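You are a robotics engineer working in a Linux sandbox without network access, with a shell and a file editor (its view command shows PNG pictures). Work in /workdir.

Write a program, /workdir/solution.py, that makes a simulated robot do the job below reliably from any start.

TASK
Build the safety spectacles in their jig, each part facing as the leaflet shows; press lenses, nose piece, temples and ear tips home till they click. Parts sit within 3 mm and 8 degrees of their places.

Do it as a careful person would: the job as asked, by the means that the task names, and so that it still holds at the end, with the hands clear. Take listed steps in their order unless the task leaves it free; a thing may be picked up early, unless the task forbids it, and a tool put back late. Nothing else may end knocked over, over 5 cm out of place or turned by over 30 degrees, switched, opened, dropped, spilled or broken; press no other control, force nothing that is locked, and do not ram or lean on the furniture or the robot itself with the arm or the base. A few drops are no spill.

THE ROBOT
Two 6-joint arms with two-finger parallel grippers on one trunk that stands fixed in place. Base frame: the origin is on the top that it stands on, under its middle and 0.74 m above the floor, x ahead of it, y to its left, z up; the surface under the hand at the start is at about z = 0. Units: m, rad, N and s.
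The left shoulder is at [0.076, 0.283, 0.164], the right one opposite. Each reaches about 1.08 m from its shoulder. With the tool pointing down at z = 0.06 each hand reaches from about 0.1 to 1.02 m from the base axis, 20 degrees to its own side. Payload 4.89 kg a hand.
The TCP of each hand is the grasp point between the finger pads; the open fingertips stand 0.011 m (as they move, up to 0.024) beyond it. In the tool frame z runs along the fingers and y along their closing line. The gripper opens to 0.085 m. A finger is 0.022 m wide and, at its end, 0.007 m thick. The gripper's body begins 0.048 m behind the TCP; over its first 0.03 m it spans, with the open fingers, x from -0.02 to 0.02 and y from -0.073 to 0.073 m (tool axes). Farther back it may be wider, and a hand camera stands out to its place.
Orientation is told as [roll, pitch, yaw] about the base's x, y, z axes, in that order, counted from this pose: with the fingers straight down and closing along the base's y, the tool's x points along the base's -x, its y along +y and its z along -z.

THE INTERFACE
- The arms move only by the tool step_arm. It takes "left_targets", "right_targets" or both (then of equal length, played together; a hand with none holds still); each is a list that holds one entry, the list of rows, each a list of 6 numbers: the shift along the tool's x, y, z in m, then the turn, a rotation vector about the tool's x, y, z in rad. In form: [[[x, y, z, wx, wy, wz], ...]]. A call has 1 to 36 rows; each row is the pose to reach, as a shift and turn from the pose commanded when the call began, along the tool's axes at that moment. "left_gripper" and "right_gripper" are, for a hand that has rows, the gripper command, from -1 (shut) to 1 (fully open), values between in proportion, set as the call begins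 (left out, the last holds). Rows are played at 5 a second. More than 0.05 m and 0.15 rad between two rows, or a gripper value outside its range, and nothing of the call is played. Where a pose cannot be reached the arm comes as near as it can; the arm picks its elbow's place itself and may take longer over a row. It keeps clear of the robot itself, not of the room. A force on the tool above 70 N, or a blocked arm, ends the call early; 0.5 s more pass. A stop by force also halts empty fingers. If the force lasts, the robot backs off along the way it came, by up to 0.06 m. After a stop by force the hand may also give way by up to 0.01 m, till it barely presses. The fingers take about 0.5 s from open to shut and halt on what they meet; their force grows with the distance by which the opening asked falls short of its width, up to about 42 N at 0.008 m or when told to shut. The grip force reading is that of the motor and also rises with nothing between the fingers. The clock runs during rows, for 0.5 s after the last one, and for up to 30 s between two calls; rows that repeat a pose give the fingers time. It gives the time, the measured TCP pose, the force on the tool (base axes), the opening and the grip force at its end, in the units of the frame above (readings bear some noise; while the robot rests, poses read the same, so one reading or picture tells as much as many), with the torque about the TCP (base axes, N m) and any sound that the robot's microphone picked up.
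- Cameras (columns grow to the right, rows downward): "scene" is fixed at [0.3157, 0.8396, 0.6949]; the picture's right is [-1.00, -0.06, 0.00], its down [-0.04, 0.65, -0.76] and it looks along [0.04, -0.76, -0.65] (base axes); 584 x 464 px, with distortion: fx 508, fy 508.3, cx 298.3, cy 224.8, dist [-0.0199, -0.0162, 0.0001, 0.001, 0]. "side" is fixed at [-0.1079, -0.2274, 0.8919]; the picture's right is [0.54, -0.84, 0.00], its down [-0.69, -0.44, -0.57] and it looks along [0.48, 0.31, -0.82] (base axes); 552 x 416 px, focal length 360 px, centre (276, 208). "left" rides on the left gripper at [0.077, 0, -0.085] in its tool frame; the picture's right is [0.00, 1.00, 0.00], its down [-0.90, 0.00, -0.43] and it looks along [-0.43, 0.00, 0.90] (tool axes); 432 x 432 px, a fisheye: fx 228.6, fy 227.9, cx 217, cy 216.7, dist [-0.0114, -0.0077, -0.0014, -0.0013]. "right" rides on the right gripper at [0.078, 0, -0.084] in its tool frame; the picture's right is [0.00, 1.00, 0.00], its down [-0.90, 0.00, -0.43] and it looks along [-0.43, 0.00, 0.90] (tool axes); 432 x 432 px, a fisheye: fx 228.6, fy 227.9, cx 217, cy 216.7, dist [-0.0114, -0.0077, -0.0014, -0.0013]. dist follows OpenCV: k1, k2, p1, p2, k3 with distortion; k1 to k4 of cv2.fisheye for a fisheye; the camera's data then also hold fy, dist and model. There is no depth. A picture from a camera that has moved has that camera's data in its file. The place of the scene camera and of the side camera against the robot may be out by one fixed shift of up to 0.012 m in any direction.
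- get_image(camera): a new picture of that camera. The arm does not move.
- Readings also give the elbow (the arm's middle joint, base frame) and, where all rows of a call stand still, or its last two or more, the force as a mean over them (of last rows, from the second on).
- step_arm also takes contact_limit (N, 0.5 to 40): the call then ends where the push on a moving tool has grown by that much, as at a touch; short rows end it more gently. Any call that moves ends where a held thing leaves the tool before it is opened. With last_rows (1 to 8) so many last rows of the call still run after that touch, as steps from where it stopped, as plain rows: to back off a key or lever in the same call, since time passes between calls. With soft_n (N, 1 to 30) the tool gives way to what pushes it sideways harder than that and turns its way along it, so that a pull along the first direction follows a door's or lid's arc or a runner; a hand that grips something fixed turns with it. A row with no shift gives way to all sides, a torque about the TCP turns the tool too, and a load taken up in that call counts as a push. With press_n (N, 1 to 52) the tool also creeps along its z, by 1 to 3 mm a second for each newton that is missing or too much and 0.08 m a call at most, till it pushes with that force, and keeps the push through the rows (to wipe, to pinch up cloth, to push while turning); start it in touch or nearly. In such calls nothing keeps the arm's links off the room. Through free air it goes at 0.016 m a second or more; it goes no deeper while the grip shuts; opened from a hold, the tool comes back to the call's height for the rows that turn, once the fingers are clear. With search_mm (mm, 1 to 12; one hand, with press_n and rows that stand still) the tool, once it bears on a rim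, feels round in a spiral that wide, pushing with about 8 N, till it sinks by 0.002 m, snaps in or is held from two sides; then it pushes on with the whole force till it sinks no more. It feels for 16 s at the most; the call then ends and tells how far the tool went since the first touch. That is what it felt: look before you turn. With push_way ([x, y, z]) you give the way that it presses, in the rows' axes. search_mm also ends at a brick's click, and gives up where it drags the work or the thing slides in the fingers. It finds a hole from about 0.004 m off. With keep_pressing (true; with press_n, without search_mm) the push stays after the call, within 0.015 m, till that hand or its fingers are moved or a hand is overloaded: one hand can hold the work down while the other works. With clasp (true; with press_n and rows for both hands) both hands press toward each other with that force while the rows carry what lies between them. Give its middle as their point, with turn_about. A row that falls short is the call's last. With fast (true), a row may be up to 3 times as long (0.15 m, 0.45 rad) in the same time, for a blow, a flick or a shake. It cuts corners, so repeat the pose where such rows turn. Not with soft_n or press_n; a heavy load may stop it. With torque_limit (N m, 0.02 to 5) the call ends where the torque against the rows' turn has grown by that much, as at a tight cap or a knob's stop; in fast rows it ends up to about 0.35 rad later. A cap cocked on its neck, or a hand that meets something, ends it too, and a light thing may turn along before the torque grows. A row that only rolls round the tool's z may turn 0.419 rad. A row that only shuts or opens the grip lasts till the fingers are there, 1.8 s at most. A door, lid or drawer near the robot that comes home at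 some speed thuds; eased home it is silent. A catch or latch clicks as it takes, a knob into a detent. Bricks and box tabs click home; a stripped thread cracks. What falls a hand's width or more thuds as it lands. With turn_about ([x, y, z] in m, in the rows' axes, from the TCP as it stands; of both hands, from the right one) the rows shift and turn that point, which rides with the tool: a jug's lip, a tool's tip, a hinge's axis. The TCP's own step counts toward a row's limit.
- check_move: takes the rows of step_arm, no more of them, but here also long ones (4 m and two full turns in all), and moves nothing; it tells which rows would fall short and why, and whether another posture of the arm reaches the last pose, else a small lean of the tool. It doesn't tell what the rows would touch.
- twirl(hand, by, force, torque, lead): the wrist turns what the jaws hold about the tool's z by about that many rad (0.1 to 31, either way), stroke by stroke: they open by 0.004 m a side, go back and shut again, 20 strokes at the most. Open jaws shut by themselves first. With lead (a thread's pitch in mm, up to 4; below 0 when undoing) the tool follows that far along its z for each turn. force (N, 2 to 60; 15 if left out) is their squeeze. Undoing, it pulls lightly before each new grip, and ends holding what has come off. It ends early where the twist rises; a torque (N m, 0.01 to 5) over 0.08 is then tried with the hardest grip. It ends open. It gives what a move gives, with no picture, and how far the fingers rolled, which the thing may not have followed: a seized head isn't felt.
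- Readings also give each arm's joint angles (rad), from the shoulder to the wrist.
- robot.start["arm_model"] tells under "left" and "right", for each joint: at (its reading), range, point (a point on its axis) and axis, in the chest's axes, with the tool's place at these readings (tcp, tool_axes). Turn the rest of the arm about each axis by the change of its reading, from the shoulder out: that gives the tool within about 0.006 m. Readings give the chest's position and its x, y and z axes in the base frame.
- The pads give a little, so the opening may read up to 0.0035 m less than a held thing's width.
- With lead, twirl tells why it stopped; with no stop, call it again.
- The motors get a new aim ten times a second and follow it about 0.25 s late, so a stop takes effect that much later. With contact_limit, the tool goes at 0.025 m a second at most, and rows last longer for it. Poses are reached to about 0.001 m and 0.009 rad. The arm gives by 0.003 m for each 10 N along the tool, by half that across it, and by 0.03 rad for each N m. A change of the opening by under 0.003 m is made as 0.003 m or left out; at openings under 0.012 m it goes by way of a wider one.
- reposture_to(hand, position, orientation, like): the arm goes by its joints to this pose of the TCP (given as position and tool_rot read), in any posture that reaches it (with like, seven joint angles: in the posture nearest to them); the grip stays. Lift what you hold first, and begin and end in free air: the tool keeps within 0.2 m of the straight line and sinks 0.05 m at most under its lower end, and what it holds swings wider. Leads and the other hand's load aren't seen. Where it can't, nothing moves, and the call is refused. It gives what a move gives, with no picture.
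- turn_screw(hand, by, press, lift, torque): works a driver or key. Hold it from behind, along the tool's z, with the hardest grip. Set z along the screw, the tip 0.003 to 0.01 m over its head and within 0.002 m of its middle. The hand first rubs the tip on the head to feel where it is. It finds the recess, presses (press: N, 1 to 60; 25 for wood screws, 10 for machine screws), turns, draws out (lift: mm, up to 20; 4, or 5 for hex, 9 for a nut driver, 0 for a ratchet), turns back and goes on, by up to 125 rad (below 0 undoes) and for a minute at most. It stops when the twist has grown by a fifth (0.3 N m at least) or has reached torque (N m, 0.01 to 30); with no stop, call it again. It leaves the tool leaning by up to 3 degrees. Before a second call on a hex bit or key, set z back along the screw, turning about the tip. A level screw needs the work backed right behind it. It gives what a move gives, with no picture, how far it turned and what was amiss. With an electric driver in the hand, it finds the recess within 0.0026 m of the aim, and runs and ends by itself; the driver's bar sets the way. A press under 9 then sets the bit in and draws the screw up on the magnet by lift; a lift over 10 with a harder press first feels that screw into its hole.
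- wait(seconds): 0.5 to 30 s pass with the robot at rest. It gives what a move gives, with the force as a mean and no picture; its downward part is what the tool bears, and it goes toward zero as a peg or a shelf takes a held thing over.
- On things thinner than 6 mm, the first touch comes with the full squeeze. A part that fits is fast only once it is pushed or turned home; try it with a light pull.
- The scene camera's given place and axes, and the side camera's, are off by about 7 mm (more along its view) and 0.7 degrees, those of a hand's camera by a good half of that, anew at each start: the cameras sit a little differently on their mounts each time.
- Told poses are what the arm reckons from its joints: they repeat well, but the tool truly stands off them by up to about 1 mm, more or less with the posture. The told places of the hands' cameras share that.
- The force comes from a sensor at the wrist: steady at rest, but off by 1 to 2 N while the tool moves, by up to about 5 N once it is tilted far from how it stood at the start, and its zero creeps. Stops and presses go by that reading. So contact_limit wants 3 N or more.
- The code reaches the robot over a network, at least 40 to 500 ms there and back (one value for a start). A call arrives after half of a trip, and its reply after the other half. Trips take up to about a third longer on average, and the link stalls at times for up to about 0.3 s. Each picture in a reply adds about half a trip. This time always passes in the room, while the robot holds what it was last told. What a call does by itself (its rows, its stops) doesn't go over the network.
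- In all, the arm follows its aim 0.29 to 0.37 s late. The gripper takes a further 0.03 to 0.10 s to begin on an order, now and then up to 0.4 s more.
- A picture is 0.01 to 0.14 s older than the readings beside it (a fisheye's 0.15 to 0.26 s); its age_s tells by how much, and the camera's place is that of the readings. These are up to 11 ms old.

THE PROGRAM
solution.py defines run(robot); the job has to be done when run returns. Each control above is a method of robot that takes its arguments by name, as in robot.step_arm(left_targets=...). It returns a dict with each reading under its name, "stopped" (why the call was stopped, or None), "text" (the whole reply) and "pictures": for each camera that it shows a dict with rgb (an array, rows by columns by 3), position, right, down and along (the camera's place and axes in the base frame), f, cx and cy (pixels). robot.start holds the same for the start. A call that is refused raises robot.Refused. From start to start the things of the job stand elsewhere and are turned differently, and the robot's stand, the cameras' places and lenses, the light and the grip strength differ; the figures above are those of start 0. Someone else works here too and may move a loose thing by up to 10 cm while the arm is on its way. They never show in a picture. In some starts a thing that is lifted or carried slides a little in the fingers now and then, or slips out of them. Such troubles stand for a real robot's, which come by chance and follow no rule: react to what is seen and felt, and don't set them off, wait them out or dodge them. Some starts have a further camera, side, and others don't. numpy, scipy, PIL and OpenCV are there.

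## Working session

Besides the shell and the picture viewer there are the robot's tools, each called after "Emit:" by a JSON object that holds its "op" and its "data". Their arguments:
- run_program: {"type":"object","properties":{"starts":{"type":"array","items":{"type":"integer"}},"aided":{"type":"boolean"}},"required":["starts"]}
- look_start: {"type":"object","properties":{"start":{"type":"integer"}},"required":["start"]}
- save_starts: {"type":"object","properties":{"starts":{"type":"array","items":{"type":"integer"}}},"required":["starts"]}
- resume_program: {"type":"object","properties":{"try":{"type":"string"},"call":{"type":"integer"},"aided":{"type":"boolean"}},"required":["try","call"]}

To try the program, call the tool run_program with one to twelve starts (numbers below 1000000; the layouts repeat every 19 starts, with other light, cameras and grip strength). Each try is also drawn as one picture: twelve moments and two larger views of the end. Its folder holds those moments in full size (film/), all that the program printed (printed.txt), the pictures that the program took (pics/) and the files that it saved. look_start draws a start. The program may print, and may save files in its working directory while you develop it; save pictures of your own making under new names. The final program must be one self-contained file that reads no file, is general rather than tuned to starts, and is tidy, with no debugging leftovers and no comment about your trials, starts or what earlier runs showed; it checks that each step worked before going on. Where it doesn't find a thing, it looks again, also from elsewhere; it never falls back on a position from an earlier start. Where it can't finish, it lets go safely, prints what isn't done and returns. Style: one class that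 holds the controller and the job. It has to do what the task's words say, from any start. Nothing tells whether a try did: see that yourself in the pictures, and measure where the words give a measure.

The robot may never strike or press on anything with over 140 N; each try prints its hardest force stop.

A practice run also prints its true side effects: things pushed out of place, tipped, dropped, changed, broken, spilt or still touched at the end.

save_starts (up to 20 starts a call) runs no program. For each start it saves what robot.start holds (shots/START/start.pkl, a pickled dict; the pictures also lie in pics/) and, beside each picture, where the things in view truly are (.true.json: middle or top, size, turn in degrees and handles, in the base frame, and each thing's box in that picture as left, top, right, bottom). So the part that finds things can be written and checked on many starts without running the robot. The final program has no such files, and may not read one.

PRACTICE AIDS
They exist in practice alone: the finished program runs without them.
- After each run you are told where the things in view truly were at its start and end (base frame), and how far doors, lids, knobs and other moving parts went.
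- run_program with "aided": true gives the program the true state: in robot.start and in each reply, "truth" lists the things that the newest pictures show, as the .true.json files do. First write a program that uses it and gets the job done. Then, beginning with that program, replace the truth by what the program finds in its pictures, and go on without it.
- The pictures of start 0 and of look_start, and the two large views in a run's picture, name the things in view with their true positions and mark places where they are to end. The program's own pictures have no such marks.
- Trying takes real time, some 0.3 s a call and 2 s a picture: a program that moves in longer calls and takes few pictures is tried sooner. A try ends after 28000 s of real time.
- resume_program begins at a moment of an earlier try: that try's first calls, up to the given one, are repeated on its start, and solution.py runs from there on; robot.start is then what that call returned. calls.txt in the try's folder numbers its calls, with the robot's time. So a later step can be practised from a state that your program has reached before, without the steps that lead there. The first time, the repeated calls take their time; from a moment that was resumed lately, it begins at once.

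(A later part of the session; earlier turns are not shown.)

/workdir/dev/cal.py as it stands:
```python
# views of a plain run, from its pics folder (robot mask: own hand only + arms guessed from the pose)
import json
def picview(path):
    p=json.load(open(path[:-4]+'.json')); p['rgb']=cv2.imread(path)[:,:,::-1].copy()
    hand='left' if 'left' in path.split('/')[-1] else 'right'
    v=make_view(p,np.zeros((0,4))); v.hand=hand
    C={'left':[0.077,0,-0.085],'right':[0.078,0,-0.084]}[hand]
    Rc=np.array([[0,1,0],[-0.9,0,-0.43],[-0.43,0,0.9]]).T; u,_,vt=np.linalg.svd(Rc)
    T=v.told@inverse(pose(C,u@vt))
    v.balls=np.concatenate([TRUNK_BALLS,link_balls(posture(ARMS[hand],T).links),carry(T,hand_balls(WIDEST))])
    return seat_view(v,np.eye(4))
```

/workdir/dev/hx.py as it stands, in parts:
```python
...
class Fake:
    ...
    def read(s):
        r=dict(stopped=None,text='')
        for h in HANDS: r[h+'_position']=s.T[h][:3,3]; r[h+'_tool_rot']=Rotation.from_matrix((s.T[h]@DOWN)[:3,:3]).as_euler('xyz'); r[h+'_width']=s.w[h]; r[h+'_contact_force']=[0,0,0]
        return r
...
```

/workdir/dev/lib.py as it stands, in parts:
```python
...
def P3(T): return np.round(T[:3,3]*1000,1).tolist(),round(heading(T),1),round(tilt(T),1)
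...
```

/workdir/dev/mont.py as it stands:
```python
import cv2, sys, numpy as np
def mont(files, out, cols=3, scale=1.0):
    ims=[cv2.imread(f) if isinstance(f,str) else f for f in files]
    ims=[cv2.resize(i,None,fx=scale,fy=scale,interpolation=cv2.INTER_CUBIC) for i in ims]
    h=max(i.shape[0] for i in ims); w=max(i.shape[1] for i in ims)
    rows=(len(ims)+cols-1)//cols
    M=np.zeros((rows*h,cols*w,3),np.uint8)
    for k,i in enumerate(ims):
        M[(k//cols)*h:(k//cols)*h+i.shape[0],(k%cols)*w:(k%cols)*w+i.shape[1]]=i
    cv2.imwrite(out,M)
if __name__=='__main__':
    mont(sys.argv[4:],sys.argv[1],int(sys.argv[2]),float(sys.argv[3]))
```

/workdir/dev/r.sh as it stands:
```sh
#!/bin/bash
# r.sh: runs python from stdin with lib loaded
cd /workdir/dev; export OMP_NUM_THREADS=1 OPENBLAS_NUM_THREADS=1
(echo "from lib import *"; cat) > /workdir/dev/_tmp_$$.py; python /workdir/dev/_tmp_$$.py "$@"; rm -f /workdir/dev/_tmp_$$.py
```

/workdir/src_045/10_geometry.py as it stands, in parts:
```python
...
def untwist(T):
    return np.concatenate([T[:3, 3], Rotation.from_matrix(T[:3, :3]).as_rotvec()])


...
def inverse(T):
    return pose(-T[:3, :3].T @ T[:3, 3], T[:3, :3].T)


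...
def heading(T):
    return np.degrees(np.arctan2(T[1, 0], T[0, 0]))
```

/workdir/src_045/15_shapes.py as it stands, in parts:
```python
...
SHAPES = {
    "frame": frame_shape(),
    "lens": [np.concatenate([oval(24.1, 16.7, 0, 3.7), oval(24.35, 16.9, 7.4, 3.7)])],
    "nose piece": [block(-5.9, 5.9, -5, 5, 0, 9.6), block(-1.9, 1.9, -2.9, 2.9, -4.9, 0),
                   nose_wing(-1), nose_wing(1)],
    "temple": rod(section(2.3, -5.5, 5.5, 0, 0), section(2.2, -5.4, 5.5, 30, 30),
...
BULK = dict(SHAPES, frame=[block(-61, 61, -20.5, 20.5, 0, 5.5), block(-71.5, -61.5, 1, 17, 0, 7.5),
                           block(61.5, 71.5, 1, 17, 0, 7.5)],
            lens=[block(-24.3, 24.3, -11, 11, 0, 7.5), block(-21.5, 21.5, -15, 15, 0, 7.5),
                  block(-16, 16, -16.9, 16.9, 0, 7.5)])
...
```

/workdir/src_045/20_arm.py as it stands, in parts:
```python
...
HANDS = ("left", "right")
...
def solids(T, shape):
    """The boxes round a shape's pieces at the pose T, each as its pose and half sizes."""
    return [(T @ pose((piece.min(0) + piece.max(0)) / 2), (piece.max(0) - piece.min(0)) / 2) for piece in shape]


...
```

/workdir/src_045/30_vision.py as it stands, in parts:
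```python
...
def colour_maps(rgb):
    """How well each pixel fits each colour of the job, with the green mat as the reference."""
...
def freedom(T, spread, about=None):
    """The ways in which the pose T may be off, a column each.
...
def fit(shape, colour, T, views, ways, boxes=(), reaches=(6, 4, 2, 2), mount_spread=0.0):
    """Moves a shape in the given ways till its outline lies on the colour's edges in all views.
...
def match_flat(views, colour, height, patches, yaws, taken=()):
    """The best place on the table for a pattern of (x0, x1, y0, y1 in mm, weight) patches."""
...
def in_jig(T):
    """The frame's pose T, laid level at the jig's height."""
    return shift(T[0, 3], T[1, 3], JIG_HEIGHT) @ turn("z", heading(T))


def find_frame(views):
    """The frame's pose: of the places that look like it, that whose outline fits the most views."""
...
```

View /workdir/v/a.png

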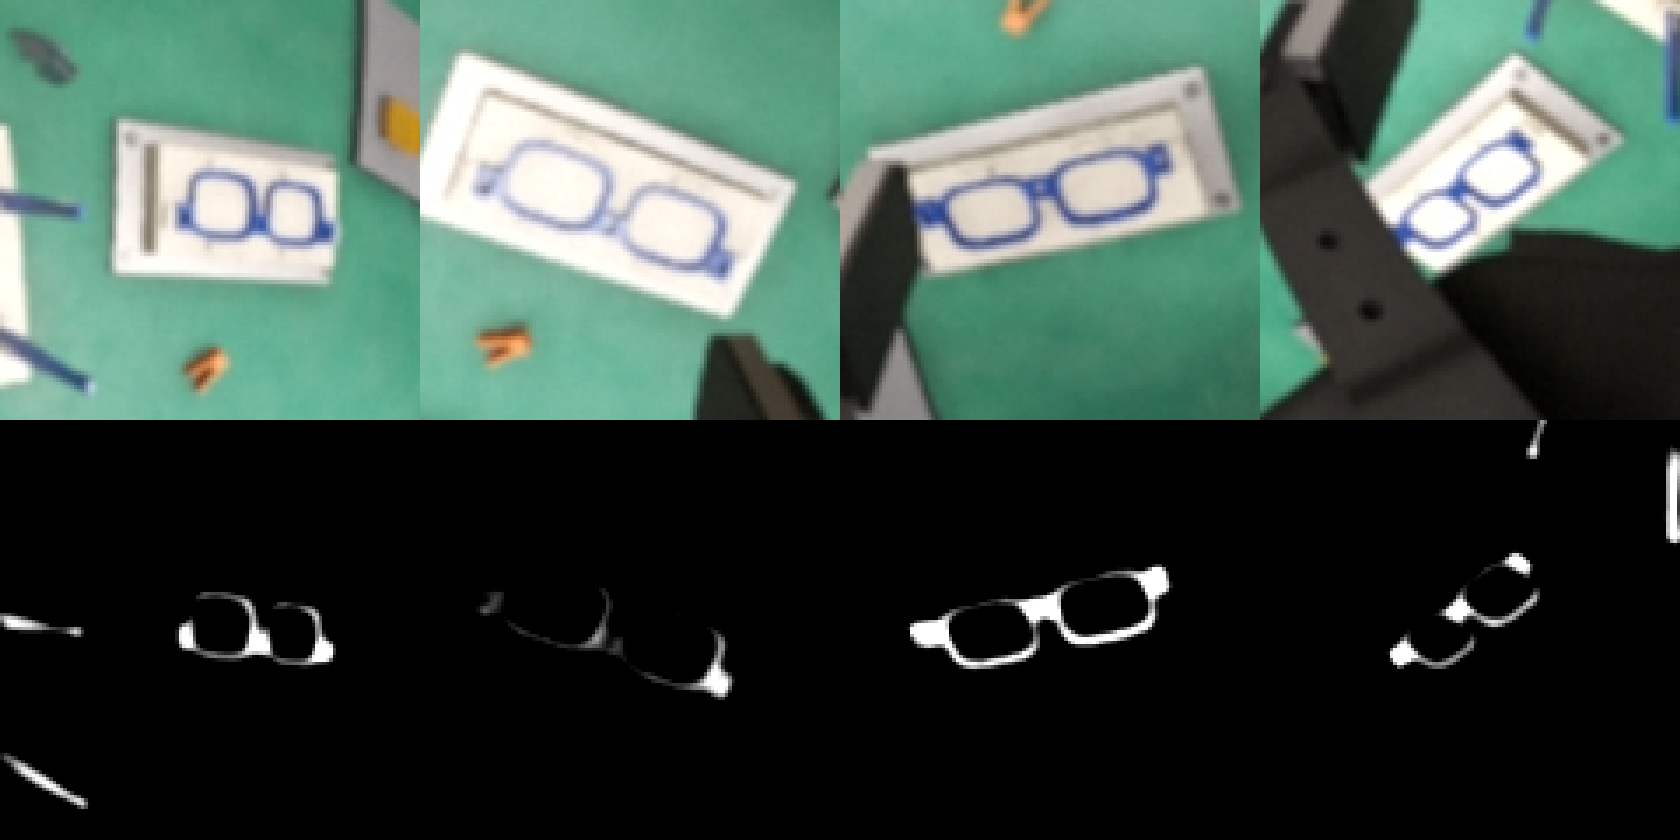

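```bash
cd /workdir && nproc; free -g | head -2; df -h . | tail -1; for d in runs/*; do n=$(ls $d/pics 2>/dev/null | wc -l); echo -n "$(basename $d):$n "; done; echo; sed -n 480,1200p src/40_robot.py
```

```text
2
               total        used        free      shared  buff/cache   available
Mem:               3           0           3           0           0           3
/dev/vda        252G  6.4G   75G   8% /
002_start0:0 003_start0:0 004_start0:0 005_start0:0 005_start1:0 005_start2:0 005_start3:0 005_start4:0 005_start5:0 005_start6:0 006_start0:0 007_start0:0 008_start0:0 009_start0:0 010_start0:0 011_start0:0 012_start0:0 013_start0:0 014_start0:0 015_start0:0 016_start0:0 017_start0:0 018_start0:0 019_start1:0 019_start2:0 019_start3:0 020_start0:0 020_start1:0 020_start2:0 020_start3:0 021_start3:0 022_start3:0 023_start0:0 023_start1:0 023_start2:0 023_start3:0 023_start7:0 023_start9:0 024_start0:0 024_start10:0 024_start12:0 024_start13:0 024_start2:0 024_start26:0 024_start4:0 024_start5:0 024_start6:0 024_start8:0 025_start4:0 026_start11:0 026_start12:0 026_start14:0 026_start15:0 026_start20:0 026_start22:0 026_start4:0 026_start5:0 026_start6:0 026_start7:0 026_start8:0 026_start9:0 027_start10:178 027_start13:150 027_start14:176 027_start15:150 027_start16:170 027_start17:150 027_start18:150 027_start22:204 027_start4:208 027_start5:206 027_start7:186 027_start9:56 028_start0:204 028_start1:182 028_start11:242 028_start12:164 028_start13:176 028_start2:188 028_start3:188 028_start5:158 028_start6:254 028_start7:230 028_start8:340 028_start9:156 029_start7:14 030_start7:14 031_start1:260 031_start10:268 031_start11:228 031_start14:532 031_start15:242 031_start16:244 031_start17:284 031_start18:398 031_start19:274 031_start2:228 031_start4:260 031_start7:274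 032_start118:182 032_start119:158 032_start120:242 032_start121:150 032_start122:156 032_start123:150 032_start124:158 032_start126:158 032_start127:150 032_start129:150 032_start130:150 032_start132:150 033_start122:120 034_start122:94 035_start133:156 035_start134:156 035_start135:156 035_start136:156 035_start137:164 035_start138:164 035_start142:252 035_start144:162 035_start145:218 035_start147:156 035_start150:156 035_start151:188 036_start142:124 037_start142:36 038_start142:56 039_start142:182 040_start137:42 041_start153:156 041_start156:170 041_start157:164 041_start158:202 041_start159:194 041_start160:156 041_start161:208 041_start162:280 041_start165:156 041_start167:196 041_start168:156 041_start170:156 042_start152:156 042_start154:156 042_start155:210 042_start163:156 042_start164:226 042_start166:156 042_start169:156 042_start171:156 042_start173:156 042_start183:286 042_start185:156 042_start188:186 043_start183:92 044_start193:156 044_start194:170 044_start195:164 044_start196:234 044_start197:202 044_start198:156 044_start199:156 044_start200:164 044_start202:194 044_start203:156 044_start208:164 044_start221:200 045_start1000:164 045_start1001:156 045_start1002:156 045_start1003:156 045_start1004:156 045_start1005:156 045_start1006:232 045_start1007:156 045_start1008:156 045_start1009:248 045_start1010:162 045_start1011:180 
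        return all(self.room(space, shift(z=z) @ T, balls) > 0.0004
                   for z in np.linspace(0, height, int(height / 0.02) + 2))

    def choose_grip(self, part, start, ends, height, spaces, options):
        """The best hand and grip of the options to take a part from start and lower it from a height to an end."""
        def cost(option):
            grip, roll, spare, end = option
            return (grip.cost + roll / 900 - 100 * spare + gap(start, end)[1] / 120 + 5 * (end - ends[0])[2, 3]
                    + sum(((180 - tilt(T @ grip.tool)) / 40) ** 2 for T in (start, end)))

        failures = collections.Counter()
        for option in sorted(itertools.product(options, (0, 180), (2 * SPARE, SPARE), ends), key=cost):
            grip, roll, spare, end = option
            tool, short = grip.tool @ turn("z", roll), (end - ends[0])[2, 3]
            for space in spaces:
                key = space.hand, grip.group, roll, spare, id(end)
                if failures[key] < 3:
                    opening = wide_enough(part.kind, start, grip, spare)
                    release = wide_enough(part.kind, end, grip, SPARE)
                    if (self.passable(space, start @ tool, opening, APPROACH[part.kind])
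                            and self.passable(space, end @ tool, release, height - short)):
                        return SimpleNamespace(
                            hand=space.hand, part=part, tool=tool, width=grip.width, opening=opening, release=release,
                            end=end, short=short, height=height - short, low=start[2, :3] @ grip.up > 0.9,
                            cost=cost(option), building=True)
                    failures[key] += 1
        return None

    def table_poses(self, part, goal, rest):
        """Poses on free spots of the table in which a part could rest on its way to the goal."""
        kind, size = part.kind, np.ptp(skin(part.kind), axis=0).max()
        around = packed(TRUNK + self.clutter + self.boxes(part))
        spots = [spot for spot in lattice((0.18, -0.34, 0.03), (0.46, 0.34, 0.03), 0.04).reshape(-1, 3)
                 if clearance(np.array([[*spot, 0.01 + size / 2]]), around) > 0.03]
        spots.sort(key=lambda spot: norm(2 * spot - goal[:3, 3] - part.pose[:3, 3])
                   - 4 * clearance(np.array([[*spot[:2], 0.1, 0.09]]), around))
        for spot, yaw in itertools.product(spots[:15:3], (0, 45, -45, 90, -90, 135, -135, 180)):
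            T = turn("z", heading(goal) + yaw) @ rest
            T[:3, 3] = (spot - centre(kind, T)) * [1, 1, 0]
            yield shift(z=-apply(T, skin(kind))[:, 2].min()) @ T

    def plan(self, part, goal, hands):
        """A grip that takes a part to its goal or, failing that, to a better place to take it from."""
        kind, start = part.kind, shift(z=0.0012) @ part.pose
        height = RIM[kind] + SAG[kind] + 0.03
        spaces = [self.space(hand, part, other_at=self.parking(OTHER[hand], part)) for hand in hands]
        pack, goal = spaces[0].pack, shift(z=CATCH[kind] * (kind == "lens")) @ goal
        builders = roomy(kind, goal, [grip for grip in grips(kind) if grip.builds], pack)
        ends = [goal] + {"lens": [goal @ turn("z", 180)], "side shield": [shift(z=0.04) @ goal]}.get(kind, [])
        direct = self.choose_grip(part, start, ends, height, spaces, roomy(kind, start, builders, pack))
        if direct:
            return direct
        takers, rests = roomy(kind, start, grips(kind), pack), RESTS[kind][kind not in STANDING:]
        swivel = turn("z", self.random.uniform(-90, 90))
        detours = [(rest, True) for rest in rests] + [
            (swivel @ rest, False) for rest in sorted(rests, key=lambda rest: -rest[2, 2])]
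        for rest, last in detours:
            for T in self.table_poses(part, goal, rest):
                now, later = roomy(kind, T, takers, pack), roomy(kind, T, builders, pack)
                if not now or last and not later:
                    break
                first = self.choose_grip(part, start, [T], 0.03 + SAG[kind], spaces, now)
                if first and (not last or self.choose_grip(part, T, ends, height, spaces, later)):
                    first.building = False
                    return first
        return None

    def confirm(self, plan):
        """Whether the hand has a way, which the robot permits, to both ends of a plan."""
        self.ready_fingers(plan.hand, plan.opening)
        space = self.space(plan.hand, plan.part)
        for T, opening, height in ((plan.part.pose @ plan.tool, plan.opening, APPROACH[plan.part.kind]),
                                   (plan.end @ plan.tool, plan.release, plan.height)):
            way = self.route(space, shift(z=height) @ T, hand_balls(opening))
            if way is None or not self.permitted(plan.hand, way + straight(way[-1], T)):
                self.refused.append((plan.hand, T))
                return False
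        return True

    # ------------------------------------------------------------ handling

    def last_look(self, plan, views):
        """Takes the hand over a part and checks that it still lies as in the views; a doubt counts once for a place."""
        part, before = plan.part, plan.part.pose
        self.travel(plan.hand, shift(z=APPROACH[part.kind]) @ before @ plan.tool)
        view = self.look(plan.hand)
        there = fit(SHAPES[part.kind], COLOURS[part.kind], before, [view], freedom(before, (1.5, 1.5, 0.5, 1, 1, 2)),
                    self.screens(part), (4, 2))
        self.note("there", there, part)
        if there.count <= 20 or there.support > (0.15 if part.kind == "side shield" else 0.35):
            self.refine(part, views + [view])
        elif gap(self.doubted, before)[0] > 0.003:
            self.doubted = before
            self.forget(part)
            raise RuntimeError(f"the {part.kind} has moved")

    def pick(self, plan):
        """Lowers the open fingers round a part, down to the table if it lies flat, and grips it."""
        hand, part = plan.hand, plan.part
        target, height = part.pose @ plan.tool, APPROACH[part.kind]
        plan.idle = self.force(hand)
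        touched = (self.descend(hand, target, 0.002 + 0.002 * plan.low)
                   or self.feel(hand, shift(z=-0.003 * plan.low) @ target, 0.001))
        if touched and self.height_over(hand, target) > 0.002:
            self.rise(hand, height)
            raise RuntimeError(f"the fingers met something by the {part.kind}")
        self.set_fingers(hand, 0.0)
        width = self.reading[hand + "_width"]
        self.note("grip", width=width, height=self.height_over(hand, target))
        if abs(width - plan.width) > min(0.003, 0.5 * plan.width):
            self.set_fingers(hand, plan.opening)
            self.rise(hand, height)
            raise RuntimeError(f"the grip on the {part.kind} missed")
        plan.tool, plan.origin = centred(inverse(part.pose) @ self.tool(hand), plan.tool, plan.width), part.pose
        self.held = plan

    def lift(self):
        """Lifts the gripped part; if it sticks, it is lowered again and let go."""
        plan = self.held
        hand, kind, start = plan.hand, plan.part.kind, self.aims[plan.hand]
        self.rise(hand, 0.035, 0.006)
        if plan.idle - self.force(hand) > 2.2:
            self.feel(hand, start, 0.002, 10)
            self.let_go(APPROACH[kind])
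            raise RuntimeError(f"the {kind} did not come along freely")
        if APPROACH[kind] > 0.035:
            self.rise(hand, APPROACH[kind] - 0.035)

    def shoves(self, part):
        """Ways to push a part with the shut fingers to where it can be gripped, best first: hand, start and step."""
        kind, points = part.kind, apply(part.pose, skin(part.kind))
        middle, around = points.mean(0), packed(TRUNK + self.clutter + self.boxes(part))

        def from_feet(step):
            return cdist((points[::5] + step)[:, :2], [arm.base[:2] for arm in self.arms.values()]).min() - 0.075

        def openness(step):
            return min(clearance(specks(points[::5] + step), around), from_feet(step))

        def cost(option):
            step, lean = option
            outside = np.maximum(np.abs((middle + step)[:2] - (0.33, 0)) - (0.12, 0.28), 0)
            return (0.1 * norm(step) + 0.5 * norm(outside) - min(openness(step), 0.03) - min(from_feet(step), 0.1)
                    + abs(lean) / 2000 + 0.005 * self.random.random())

        least = min(openness(0), 0.002) - 0.002
        steps = [apply(turn("z", yaw), (length, 0, 0)) for yaw in range(0, 360, 10) for length in (0.03, 0.055, 0.085)]
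        steps = [step for step in steps if all(openness(share * step) > least for share in np.arange(1, 9) / 8)]
        spaces = [self.space(hand, part, other_at=self.parking(OTHER[hand], part))
                  for hand in sorted(HANDS, key=lambda hand: norm(self.arms[hand].base - middle))]
        for step, lean in sorted(itertools.product(steps, (0, -25, 25, 45, -60)), key=cost):
            options = ((space.hand, start, step) for start in pushers(points, step, lean) for space in spaces
                       if all(self.room(space, T, hand_balls(0.0)) > 0.0004 for T in stroke(start, step)))
            option = next(options, None)
            if option and roomy(kind, shift(*0.9 * step[:2], 0.0012) @ part.pose, grips(kind), spaces[0].pack):
                yield option

    def shove(self, part):
        """Pushes a part to where it can be gripped, and tells whether there was a way to."""
        for hand, start, step in itertools.islice(self.shoves(part), 8):
            self.park(OTHER[hand], part)
            self.ready_fingers(hand, 0.0)
            way = stroke(start, step)
            if self.travel(hand, way[0], required=False) and self.permitted(hand, way):
                if self.descend(hand, start @ shift(z=-0.004), 0.001):
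                    self.refused.append((hand, start))
                else:
                    if self.feel(hand, shift(z=-0.003) @ start, 0.001):
                        self.rise(hand, 0.0012)
                    self.feel(hand, shift(*step) @ self.aims[hand], 0.005, 6)
                    self.note("shove", x=step[0], y=step[1], went=norm((self.tool(hand) - start)[:2, 3]))
                    part.pose = shift(*(self.tool(hand) - start)[:2, 3]) @ part.pose
                    self.line(hand, shift(*-0.003 * step / norm(step)) @ self.aims[hand])
                self.line(hand, self.aims[hand] @ shift(z=-0.04))
                return True
        return False

    def seat_frame(self):
        """Tells whether the frame lies down in its jig, once it has been lifted off any stop that it rode on."""
        for tries_left in range(5, -1, -1):
            hands = sorted(HANDS, key=lambda hand: gap(self.aims[hand], self.frame.pose)[0])
            self.park(hands[1])
            self.place_frame(self.fit_frame(self.look_round(hands[0], self.frame, 3, distance=0.18), RIDES))
            height = apply(self.frame.pose, np.concatenate(SHAPES["frame"]) * (1, 1, 0))[:, 2].max() - JIG_HEIGHT
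            self.note("seated", high=height)
            if height < 0.0027 or not (tries_left and self.lift_frame_in(hands)):
                return height < 0.0027

    def lift_frame_in(self, hands):
        """Takes the frame by a part that has clicked in, if one can be gripped, and feels for its place in the jig."""
        for kind in ("nose piece", "temple", "ear tip", "lens"):
            for part in self.random.permutation(self.all_of(kind, built=True)):
                spaces = [self.space(hand, part, other_at=self.parking(OTHER[hand])) for hand in hands]
                builders = roomy(kind, part.pose, [grip for grip in grips(kind) if grip.builds], spaces[0].pack)
                if plan := self.choose_grip(part, part.pose, [part.pose], 0.02, spaces, builders):
                    self.park(OTHER[plan.hand])
                    self.ready_fingers(plan.hand, plan.opening)
                    self.travel(plan.hand, shift(z=APPROACH[kind]) @ part.pose @ plan.tool)
< truncated lines 204-253 >
...le in guesses:
            slide = pose(drop * down + aside * np.cross((0, 1, 0), down)) @ turn("y", angle)
            T = pads @ slide @ inverse(pads) @ plan.part.pose
            ways = freedom(T, (spread[0], 0.5, spread[0], 0.2, spread[1], 0.2), pads)
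            results.append(fit(SHAPES[kind], COLOURS[kind], T, views, ways, self.screens(plan.part), (6, 4, 2, 2)))
        return max(results, key=lambda found: (2 * found.support - 1) * found.count)

    def hover(self, seat):
        """Brings the held part over its seat."""
        plan = self.held
        kind = plan.part.kind
        height = RIM[kind] + max(0.028, SAG[kind] + 0.02)
        self.travel(plan.hand, shift(z=height) @ self.seat_pose(kind, seat) @ plan.tool)
        plan.part.pose = self.tool(plan.hand) @ inverse(plan.tool)

    def watch(self, seat):
        """Measures from the side, with the other hand's camera, whether the held part has slid between the pads."""
        plan = self.held
        self.hover(seat)
        watcher, tool = OTHER[plan.hand], self.tool(plan.hand)
        waiting = self.aims[watcher]
        views = self.look_round(watcher, plan.part, 2, (), tool[:3, 1], 0.17, (50, 65))
        if views:
            agreement = shift(*(self.frame.pose - self.fit_frame(views))[:3, 3])
            for view in views:
                view.camera = agreement @ view.camera
            drops = range(-8, 33, 8) if SAG[plan.part.kind] else (-4, 0, 4)
            slid = self.fit_held(views, (4, 5), itertools.product((0,), drops, range(-24, 25, 8)))
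            self.note("watch", slid, plan.part)
            if slid.support > 0.5:
                plan.tool = inverse(slid.pose) @ tool
            self.travel(watcher, waiting)

    def line_up(self, seat):
        """Measures the held part and the frame under it with the hand's own camera; gives the tool's goal.

        One view tells little about depth, so the farther a part seems to have slid, the clearer that has to show.
        """
        plan = self.held
        hand, part = plan.hand, plan.part
        self.hover(seat)
        views = [self.look(hand)]
        self.place_frame(self.fit_frame(views))
        steady = self.fit_held(views, (0.15, 0.15) if part.kind == "lens" else (0.5, 0.4))
        slid = self.fit_held(views, (3, 5), itertools.product((0, -4, 4), (0, 4), (0, -7, 7)))
        self.note("held", steady, part)
        self.note("slid", slid, part)
        distance = norm(centre(part.kind, slid.pose) - centre(part.kind, steady.pose))
        found = slid if slid.support > steady.support + 0.1 + 60 * distance else steady
        if found.support > 0.4:
            plan.tool = inverse(found.pose) @ self.tool(hand)
        return self.seat_pose(part.kind, seat) @ plan.tool

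    def height_over(self, hand, goal):
        return self.tool(hand)[2, 3] - goal[2, 3]

    def press(self, hand, travel, most=50):
        """Pushes down harder and harder till a click is heard, then takes the push off again by feel."""
        start, idle = self.aims[hand], self.force(hand)

        def push():
            return self.force(hand) - idle

        depth = travel + 0.004
        while not self.snapped and depth < travel + 0.03 and push() < most:
            deeper = shift(z=-depth) @ start
            if not self.play(hand, straight(self.aims[hand], deeper, 0.002) + [deeper]):
                break
            depth += min(0.003, (most + 5 - push()) * 0.0003)
        self.note("press", push=push(), sunk=self.height_over(hand, start))
        for _ in range(5):
            if push() > 3:
                self.play(hand, [shift(z=0.00025 * push()) @ self.aims[hand]] * 2)
        self.aims[hand] = self.tool(hand)

    def press_on_top(self, hand, part):
        """Presses a part that lies in its seat with the shut fingers, held as upright as there is room for."""
        top, space = apply(part.pose, (0, 0, skin(part.kind)[:, 2].max())), self.space(hand, part)
        yaw = np.degrees(np.arctan2(-self.aims[hand][0, 1], self.aims[hand][1, 1]))
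        self.ready_fingers(hand, 0.0)
        for lean, swivel in itertools.product((0, 10, -10, 20, -20), (0, 45, -45, 90, -90, 180)):
            target = hand_pose(top, yaw + swivel, lean) @ shift(z=-finger_reach(0.0))
            above = shift(z=0.012) @ target
            if self.passable(space, shift(z=0.002) @ target, 0.0, 0.03) and self.travel(hand, above, required=False):
                for _ in range(3):
                    self.feel(hand, shift(z=-0.004) @ target, 0.001)
                    self.press(hand, CATCH[part.kind])
                    self.line(hand, above, 0.008)
                    if self.snapped:
                        break
                return self.rise(hand, 0.03)

    def peck(self, goal, rim, spots):
        """Lowers the held part on one spot after another round goal; yields the height at which it stops."""
        hand, highest, depth = self.held.hand, rim, 0.021 if self.held.part.kind == "ear tip" else 0.013
        along = goal[:3, 1] * [1, 1, 0] / norm(goal[:2, 1])
        for number, (u, v) in enumerate(spots):
            spot = shift(*(u * np.cross(along, (0, 0, 1)) + v * along) * MM) @ goal
            if number:
                above = shift(z=highest + 0.004) @ spot
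                self.play(hand, straight(self.aims[hand], shift(z=(above - self.aims[hand])[2, 3]) @ self.aims[hand],
                                         0.003) + [above] * 2)
            if number or not self.descend(hand, goal, rim + 0.004):
                self.feel(hand, shift(z=rim - depth) @ spot, 0.001)
            self.note("peck", u=u * MM, v=v * MM, height=self.height_over(hand, goal))
            highest = max(highest, self.height_over(hand, goal))
            yield self.height_over(hand, goal)

    def find_mouth(self, goal, spots, limit):
        """Feels for the mouth of its seat with the held part, and gives the goal as it lies under that.

        At a touch more than limit over the rim, or with no spot left, it gives None.
        """
        hand, kind, highest = self.held.hand, self.held.part.kind, 0.0
        mouth = shift(*self.frame.pose[:3, 1] * 0.0026 * (kind == "side shield")) @ goal
        for height in self.peck(mouth, RIM[kind], spots):
            if self.snapped or -0.005 < height < max(INSIDE[kind], highest - 0.003):
                return shift(*(self.aims[hand] - mouth)[:2, 3]) @ goal
            if height > RIM[kind] + limit:
                break
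            highest = max(highest, height)
        return None

    def insert(self, seat):
        """Takes the held part home, by sight and by touch; the other hand helps to look if that fails."""
        hand, kind = self.held.hand, self.held.part.kind
        for attempt, (count, limit, force) in enumerate(((7, 0.008, 35), (12, 0.008, 50), (len(PECKS), 0.04, 50))):
            if attempt and kind in ("temple", "side shield"):
                self.watch(seat)
            goal = self.find_mouth(self.line_up(seat), PECKS[:count], limit)
            if goal is not None and self.push_in(goal, force):
                return self.finish(seat)
            self.rise(hand, 0.02, 0.003)
        raise RuntimeError(f"the {kind} does not go in")

    def push_in(self, goal, force=50):
        """Takes the held part on from the mouth of its seat, and tells whether the fingers are to let go.

        A shield or a tip that is on its temple is let go of even if it sticks: a pull would lift the frame.
        """
        plan = self.held
        hand, kind = plan.hand, plan.part.kind
        if kind == "side shield":
            if not any(self.feel(hand, shift(z=height) @ goal, 0.005, 10) for height in (0.075, plan.short + 0.005)
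                       if self.height_over(hand, goal) > height):
                self.feel(hand, shift(z=plan.short - 0.002) @ goal, 0.001, 6)
            self.note("slide", height=self.height_over(hand, goal))
        elif kind not in STANDING:
            self.press(hand, CATCH[kind], force)
        entered = -0.005 < self.height_over(hand, goal) < INSIDE[kind] + 0.002 * (kind == "side shield")
        return self.snapped or kind in ("lens", "nose piece") or kind != "temple" and entered

    def finish(self, seat):
        """Lets go of the part in its seat, presses it if it has not clicked yet, and checks that it sits there."""
        hand, part = self.held.hand, self.held.part
        self.let_go({"lens": 0.015, "temple": 0.065}.get(part.kind, 0.045))
        part.pose = self.seat_pose(part.kind, seat)
        if part.kind in ("lens", "nose piece") and not self.snapped:
            self.press_on_top(hand, part)
        if part.kind == "side shield":
            self.examine(hand, part)
            self.note("shield", SimpleNamespace(pose=part.pose, support=part.score, count=0),
                      SimpleNamespace(kind=part.kind, pose=self.seat_pose(part.kind, seat)))
            if not self.in_mouth(part, seat, 0.0045):
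                raise RuntimeError("the side shield is not down on its temple")
        elif not self.snapped:
            raise RuntimeError(f"the {part.kind} did not click")
        self.count_in(hand, part, seat)

    def in_mouth(self, part, seat, height):
        """Whether a part lies in line with its seat and at most a height over it."""
        off = inverse(self.seat_pose(part.kind, seat)) @ part.pose
        return norm(off[:2, 3]) < 0.004 and off[2, 3] < height and gap(off, np.eye(4))[1] < 20

    def count_in(self, hand, part, seat):
        """Takes a part as built in. A temple is measured, for the parts that go on it."""
        part.pose = self.seat_pose(part.kind, seat)
        part.nominal, part.seat = seat, inverse(self.frame.pose) @ part.pose
        if part.kind == "temple":
            views = self.look_round(hand, part, 2, (), part.pose[:3, 0], 0.17)
            self.place_frame(self.fit_frame(views))
            found = fit(SHAPES["temple"], "striped", part.pose, views,
                        freedom(part.pose, (0.2, 0.2, 0.3, 0.5, 0.5, 0.5)), self.screens(part), (5, 3, 2))
            self.note("temple", found, part)
            part.pose, part.seat = found.pose, inverse(self.frame.pose) @ found.pose

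    def note(self, *what, **more):
        pass

    # ------------------------------------------------------------ the job

    def choose_part(self, kind):
        """The loose part to take next: one that lies in the way, or the one that leaves its twin the shorter way."""
        seats = [self.frame.pose @ other for step, other in self.steps_left() if step == kind]
        points, loose = skin(kind)[::9], self.all_of(kind, built=False)
        if not loose:
            raise RuntimeError(f"no {kind} is to be seen")
        return min(loose, key=lambda part: norm((part.pose - seats[0])[:3, 3]) - norm((part.pose - seats[-1])[:3, 3])
                   + 30 * cdist(apply(part.pose, points), apply(seats[0], points)).min(initial=0.04)
                   + (part.score < 0.6))

    def do_step(self, kind, seat):
        """Builds one part in, by way of other places on the table if it lies awkwardly."""
        self.snapped, self.refused = False, []
        part, looker, views = self.choose_part(kind), None, []
        for _ in range(16):
            goal = self.seat_pose(kind, seat)
            hands = sorted(HANDS, key=lambda hand: norm(self.arms[hand].base - (part.pose + goal)[:3, 3] / 2)
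                           - (hand == looker))
            plan = self.plan(part, goal, hands)
            hand = plan.hand if plan else hands[0]
            if hand != looker:
                self.park(OTHER[hand], part)
                looker, views = hand, self.examine(hand, part)
                if kind == "side shield" and self.in_mouth(part, seat, 0.0045):
                    return self.count_in(hand, part, seat)
            elif plan is None:
                if not self.shove(part):
                    break
                looker = None
            elif self.confirm(plan):
                self.note("plan", plan, part)
                waiting = plan.building and gap(plan.end, goal)[1] < 90 and self.in_mouth(part, seat, INSIDE[kind])
                self.last_look(plan, views)
                self.pick(plan)
                if waiting:
                    self.line(hand, shift(z=self.height_over(hand, goal @ plan.tool)) @ goal @ plan.tool, 0.002)
                    if self.push_in(goal @ plan.tool):
                        return self.finish(seat)
                self.lift()
                if plan.building:
                    return self.insert(seat if gap(plan.end, goal)[1] < 90 else seat @ turn("z", 180))
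                self.set_down(plan.end)
                looker = None
        raise RuntimeError(f"no grip takes the {kind} to its seat")

    def put_back(self):
        """Puts a held part back where it came from or, failing that, down where it is."""
        try:
            self.set_down(self.held.origin)
        except RuntimeError:
            if self.held:
                self.feel(self.held.hand, shift(z=-0.3) @ self.aims[self.held.hand], 0.004)
                self.let_go(0.05)

    def clear_away(self):
        """Empties both hands and takes them out of the way."""
        if self.held:
            self.put_back()
        for hand in sorted(HANDS, key=lambda hand: -self.aims[hand][2, 3]):
            if gap(self.aims[hand], PARKED[hand])[0] > 0.02 and not self.travel(hand, PARKED[hand], required=False):
                self.feel(hand, shift(z=np.clip(0.25 - self.aims[hand][2, 3], 0.01, 0.1)) @ self.aims[hand], 0.005, 10)
                self.park(hand)

    def steps_left(self):
        return STEPS[len(self.all_of(*HOLDS, built=True)):]

    def build(self):
        """Does the leaflet's steps in their order, and takes stock of the table again after any trouble."""
        troubles, known, stale, seated = 0, False, False, None
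        while troubles < PATIENCE and seated is None:
            try:
                if not known:
                    self.get_bearings()
                elif stale:
                    self.clear_away()
                    self.take_stock(self.overview())
                    self.look_closer()
                    self.seat_frame()
                known, stale = True, False
                while self.steps_left():
                    self.do_step(*self.steps_left()[0])
                seated = self.seat_frame()
            except Exception as trouble:
                self.note("trouble", trouble)
                print(trouble)
                troubles, stale = troubles + 1, True
        try:
            self.clear_away()
        except Exception as trouble:
            print(f"the hands are not parked: {trouble}")
        left = [kind for kind, _ in self.steps_left()] + ["frame flat in its jig"] * (not seated)
        print("not done: " + ", ".join(left) if left else "the spectacles are built")


def run(robot):
    SpectacleBuilder(robot).build()
```

```bash
cd /workdir && cat > dev/cal2.py <<'E'
from lib import *
exec(open('cal.py').read())
import glob,os
def sets():
    for d in sorted(glob.glob('/workdir/runs/0[234]*')):
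        r=int(os.path.basename(d)[:3])
        if r not in (27,28,31,32,35,41,42,44,45): continue
        s=int(d.split('start')[1]); out={}
        for hand in HANDS:
            fs=[f for f in sorted(glob.glob(d+'/pics/*_%s.png'%hand)) if not os.path.basename(f).startswith('000')][:4]
            out[hand]=fs
        if all(len(v)==4 for v in out.values()): yield os.path.basename(d),s,out
def harsher(v,gain,blur):
    rgb=np.clip(cv2.GaussianBlur(v.rgb.astype(np.float32),(0,0),blur)*gain,0,255) if blur else np.clip(v.rgb.astype(np.float32)*gain,0,255)
    v.rgb=rgb.astype(np.uint8); v.maps=colour_maps(np.asarray(v.rgb,np.float32)); return v
if __name__=='__main__':
    R=[]
    for name,s,fs in sets():
        for hand in HANDS:
            vs=[picview(f) for f in fs[hand]]
            T=find_frame(vs)
            o=[]
            for col in ('blue','striped'):
                f=fit(SHAPES['frame'],col,T,vs,freedom(T,(15,15,0,0,0,5)),(),(14,10,7,5,3,2,2),[0.005,0.005,0.01,0.01,0.01,0.01]); o.append(f)
            mat=np.median([np.median(v.rgb[...,1][(v.maps['solid']<.1)&(v.open>0)]) for v in vs])
            R.append((name,s,hand,o[0].pose,o[0].support,o[1].support,mat,o[0].mount))
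            print(name,hand,P3(o[0].pose)[0],round(heading(o[0].pose)),round(o[0].support,2),round(o[1].support,2),np.round(untwist(inverse(o[0].mount)@o[1].mount)*1000,1),mat,flush=True)
    pickle.dump(R,open('cal2.pkl','wb'))
E
cd dev && OMP_NUM_THREADS=1 timeout 570 python cal2.py > cal2.txt; wc -l cal2.txt; sort -k7 -n cal2.txt | head -30
```

```text
216 cal2.txt
045_start1006 right [109.0, -424.0, 26.0] 72 0.0 0.0 [0. 0. 0. 0. 0. 0.] 151.0
027_start18 right [298.6, -0.1, 26.0] -90 0.45 0.71 [ 0.7 -0.2  0.3  0.2 -0.9  0.8] 159.0
031_start18 right [298.4, 0.4, 26.0] -90 0.45 0.72 [ 1.1 -0.   0.3  0.5 -1.8  0.5] 159.0
035_start135 right [249.4, 49.9, 26.0] -90 0.49 0.84 [ 0.4 -0.6  0.6 -1.  -0.7  0.6] 137.5
042_start166 right [301.5, 1.1, 26.0] -90 0.49 0.76 [ 0.5  0.4  0.3  0.8 -0.9 -0.9] 143.0
027_start7 right [301.3, 99.4, 26.0] -90 0.52 0.81 [ 0.2 -0.  -0.4  0.4 -0.6 -0.2] 118.5
028_start7 right [301.3, 99.0, 26.0] -90 0.52 0.81 [ 0.5  0.  -0.4  0.2 -1.  -0.5] 120.0
031_start7 right [301.3, 99.3, 26.0] -90 0.53 0.83 [-0.  -0.2 -0.1  0.  -0.   0.8] 118.5
031_start14 right [300.3, 1.3, 26.0] -90 0.54 0.79 [ 0.1 -0.   0.4  0.1  0.   0. ] 148.0
027_start14 right [300.3, 1.0, 26.0] -90 0.55 0.81 [ 0.4  0.1  0.   0.4 -0.9  0.3] 148.0
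035_start133 right [299.3, 149.8, 26.0] -90 0.55 0.81 [ 0.3 -0.8  0.5 -1.4  0.1 -0.1] 121.5
027_start9 left [299.7, -1.0, 26.0] -90 0.56 0.83 [-0.6  0.2  0.3  0.7  1.3  0.1] 154.5
028_start9 left [299.7, -1.1, 26.0] -90 0.56 0.82 [-0.8  0.3  0.3  0.8  1.4  0.3] 154.0
031_start14 left [299.7, -0.0, 26.0] -90 0.56 0.84 [-0.1  0.2  0.4  0.3 -0.4  0.5] 160.0
041_start165 right [300.0, 99.4, 26.0] -90 0.56 0.84 [-0.7 -0.1  0.3 -0.7  1.3  1.2] 154.0
042_start155 left [297.9, 0.6, 26.0] -90 0.56 0.84 [-0.3  0.2  0.1  0.8  0.7 -0.7] 124.0
045_start1003 right [298.2, 0.8, 26.0] -90 0.56 0.86 [-0.3 -0.2  0.6 -0.3  0.8  0.4] 143.5
028_start7 left [300.3, 99.3, 26.0] -90 0.58 0.85 [-0.  -0.3  0.1 -0.4  0.   0.1] 119.5
027_start14 left [299.4, -0.0, 26.0] -90 0.59 0.84 [-0.4  0.2  0.4  0.4  0.7  0.9] 160.0
027_start7 left [300.3, 99.2, 26.0] -90 0.59 0.85 [-0.8 -0.4  0.1 -0.6  1.3 -0.7] 119.5
031_start7 left [300.2, 99.2, 26.0] -90 0.59 0.85 [ 0.1 -1.   0.5 -2.  -0.7 -0.7] 119.5
035_start147 right [299.4, -0.2, 26.0] -90 0.59 0.84 [ 0.1 -0.   0.5  0.  -0.1 -0.6] 117.5
041_start162 left [300.3, 49.2, 26.0] -90 0.59 0.87 [-0.8  0.7  0.2  1.8  1.2  0.7] 138.0
042_start152 right [298.9, 150.6, 26.0] -90 0.59 0.84 [ 0.3 -0.3 -0.4 -0.7 -0.3  0.6] 130.0
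028_start3 right [301.6, -0.1, 26.0] -90 0.6 0.87 [-0.   0.1  0.5  0.4  0.1 -0. ] 131.5
031_start18 left [298.5, -0.8, 26.0] -90 0.6 0.81 [-0.5  1.1  0.3  2.2  0.9  2.1] 134.0
032_start123 left [298.9, 0.0, 26.0] -90 0.6 0.87 [-0.2 -0.2  0.3 -0.2  0.5 -0.1] 120.0
044_start200 right [300.8, 50.8, 26.0] -90 0.6 0.86 [-0.2  0.   0.4 -0.2  0.7 -0. ] 144.5
045_start1003 left [299.6, 0.6, 26.0] -90 0.6 0.87 [-0.6  0.2  0.3  0.4  1.2 -0. ] 137.5
032_start120 right [301.8, 50.7, 26.0] -90 0.61 0.84 [-0.2 -0.5  0.3 -1.   0.5  0.5] 124.5
```

```bash
cd /workdir && md5sum solution.py dev/solution_045.py && diff -rq src src_045; cat dev/ed.py; grep -n "match_flat\|find_frame\|calibrate(" src/*.py; grep -n "^COLOURS\|^AKIN\|^TABLE\|^COOLNESS" -A2 src/*.py
```

```text
6dc7a129e20890c3ab57f63610e44771  solution.py
6dc7a129e20890c3ab57f63610e44771  dev/solution_045.py
"""tiny edit helper: f=F('src/..'); f.rep(a,b); f.cut(a,b,new); f.save()"""
class F:
    def __init__(s,p): s.p='/workdir/'+p; s.s=open(s.p).read()
    def rep(s,a,b):
        assert s.s.count(a)==1,(s.s.count(a),a); s.s=s.s.replace(a,b); return s
    def cut(s,a,b,new):
        assert s.s.count(a)==1,(s.s.count(a),a)
        i=s.s.index(a); j=s.s.index(b,i); s.s=s.s[:i]+new+s.s[j:]; return s
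    def save(s): open(s.p,'w').write(s.s)
src/30_vision.py:232:def match_flat(views, colour, height, patches, yaws, taken=()):
src/30_vision.py:284:def find_frame(views):
src/30_vision.py:290:        rough = in_jig(match_flat(views, "blue", 0.03, rims, range(-180, 180, 6), taken)[1])
src/30_vision.py:299:    return match_flat(views, "solid", 0.0, edge, range(-130, -49, 3))[1] @ turn("x", -27)
src/30_vision.py:305:    return match_flat(views, "solid", 0.011, plate, range(0, 180, 4), taken)
src/40_robot.py:293:    def calibrate(self, hand, views):
src/40_robot.py:320:            self.frame.pose = find_frame(own)
src/40_robot.py:321:            self.calibrate(hand, own)
src/40_robot.py:326:            self.calibrate(hand, views)
src/15_shapes.py:70:TABLE = ((-0.02, -0.58), (0.66, 0.66))
src/15_shapes.py:71:COLOURS = {"frame": "blue", "lens": "amber", "nose piece": "orange", "temple": "striped",
src/15_shapes.py-72-           "side shield": "smoke", "ear tip": "orange", "holder": "solid", "lens rest": "solid"}
src/15_shapes.py-73-# How cool the mat, cream, bare metal and grey look at the mat's brightness and for each step brighter,
--
src/15_shapes.py:75:COOLNESS = ((-0.025, 0.03), (-0.135, 0.15), (0.0, 0.04), (0.04, 0.025))
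src/15_shapes.py-76-SURFACES = {"jig": (2, 2, 1), "holder": (1, 1, 1, 1, 1), "lens rest": (3, 3, 3)}
src/15_shapes.py-77-# How each part can rest, the way in which it is built in coming first.
--
src/15_shapes.py:119:AKIN = {"amber": ("amber",), "orange": ("orange", "striped"), "striped": ("striped", "blue", "orange"),
src/15_shapes.py-120-        "smoke": ("smoke",)}
```

```bash
cd /workdir && dev/r.sh <<'E'
from cal2 import *
S={n:fs for n,s,fs in sets()}
rims = [(-80, 80, -30, 30, -0.3), (-71, 71, -21, 21, 1), (-55, -11, -14, 14, -0.5), (11, 55, -14, 14, -0.5),
        (-7, 7, -21, 1, -0.5), (-72, -62, -21, 0, -0.5), (62, 72, -21, 0, -0.5)]
for n in ('045_start1006','027_start18','035_start135','042_start166','045_start1000'):
    V={h:[picview(f) for f in S[n][h]] for h in HANDS}
    for lab,vs in (('left',V['left']),('right',V['right']),('both',V['left']+V['right'])):
        for col in ('blue','faint'):
            taken=[];o=[]
            for _ in range(3):
                sc,T=match_flat(vs,col,0.03,rims,range(-180,180,6),taken); taken+=solids(in_jig(T),BULK['frame'][:1]); o.append((round(float(sc),2),np.round(T[:2,3]*1000).astype(int).tolist(),round(heading(T))))
            print(n,lab,col,o)
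E
```

```text
045_start1006 left blue [(0.24, [298, -1], -96), (0.12, [313, -283], -72), (0.12, [373, -274], 72)]
045_start1006 left faint [(0.29, [298, -1], -90), (0.17, [331, -319], -6), (0.12, [580, 650], -6)]
045_start1006 right blue [(0.1, [109, -424], 72), (0.1, [442, 608], -108), (0.1, [-14, 125], 96)]
045_start1006 right faint [(0.14, [304, -7], -84), (0.11, [160, 410], 72), (0.11, [607, -571], -174)]
045_start1006 both blue [(0.14, [301, -1], -96), (0.11, [-11, 263], 84), (0.11, [-14, 143], 84)]
045_start1006 both faint [(0.18, [301, -1], -96), (0.12, [580, 650], -6), (0.11, [460, 653], -6)]
027_start18 left blue [(0.17, [304, 8], -96), (0.12, [355, -208], -108), (0.11, [316, -217], -114)]
027_start18 left faint [(0.21, [304, 8], -96), (0.16, [340, -274], 156), (0.13, [301, -262], -84)]
027_start18 right blue [(0.2, [295, -1], -84), (0.11, [295, 2], -84), (0.11, [439, 608], -108)]
027_start18 right faint [(0.28, [295, -1], -90), (0.11, [295, 2], -90), (0.11, [439, 608], -108)]
027_start18 both blue [(0.13, [298, -1], -84), (0.11, [-11, 263], 84), (0.11, [-14, 143], 84)]
027_start18 both faint [(0.18, [298, -1], -84), (0.11, [-11, 263], 84), (0.11, [-14, 143], 84)]
035_start135 left blue [(0.3, [247, 47], -90), (0.19, [229, -172], -78), (0.11, [649, 572], -84)]
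035_start135 left faint [(0.36, [247, 47], -90), (0.2, [229, -172], -78), (0.17, [304, -244], -162)]
035_start135 right blue [(0.22, [250, 44], -84), (0.12, [250, 47], -84), (0.11, [247, 47], -84)]
035_start135 right faint [(0.28, [250, 44], -84), (0.12, [250, 47], -84), (0.11, [250, -268], 6)]
035_start135 both blue [(0.22, [247, 47], -84), (0.11, [244, 44], -84), (0.11, [-11, 263], 84)]
035_start135 both faint [(0.3, [247, 47], -90), (0.11, [499, 653], -6), (0.11, [250, -244], -174)]
042_start166 left blue [(0.38, [301, 2], -90), (0.24, [247, -208], 96), (0.14, [325, -235], 108)]
042_start166 left faint [(0.45, [301, 2], -90), (0.24, [247, -208], 96), (0.2, [202, -286], 162)]
042_start166 right blue [(0.14, [295, -1], -84), (0.11, [442, 608], -108), (0.1, [109, -424], 72)]
042_start166 right faint [(0.18, [298, 2], -90), (0.13, [190, -295], -18), (0.12, [196, -295], -18)]
042_start166 both blue [(0.22, [301, 2], -90), (0.11, [-11, 263], 84), (0.11, [-14, 143], 84)]
042_start166 both faint [(0.29, [301, 2], -90), (0.12, [193, -298], -18), (0.12, [196, -301], -18)]
045_start1000 left blue [(0.35, [250, -1], -90), (0.21, [220, -238], -84), (0.12, [307, -241], -72)]
045_start1000 left faint [(0.41, [250, -1], -90), (0.21, [259, -256], 102), (0.18, [274, -271], -168)]
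045_start1000 right blue [(0.21, [247, -1], -84), (0.12, [250, 2], -84), (0.1, [445, 611], -108)]
045_start1000 right faint [(0.3, [247, -1], -90), (0.11, [244, 2], -90), (0.11, [277, -277], 174)]
045_start1000 both blue [(0.27, [250, -1], -90), (0.11, [247, -1], -90), (0.11, [649, 581], -84)]
045_start1000 both faint [(0.35, [250, -1], -90), (0.11, [280, -277], 174), (0.11, [247, -1], -90)]
```

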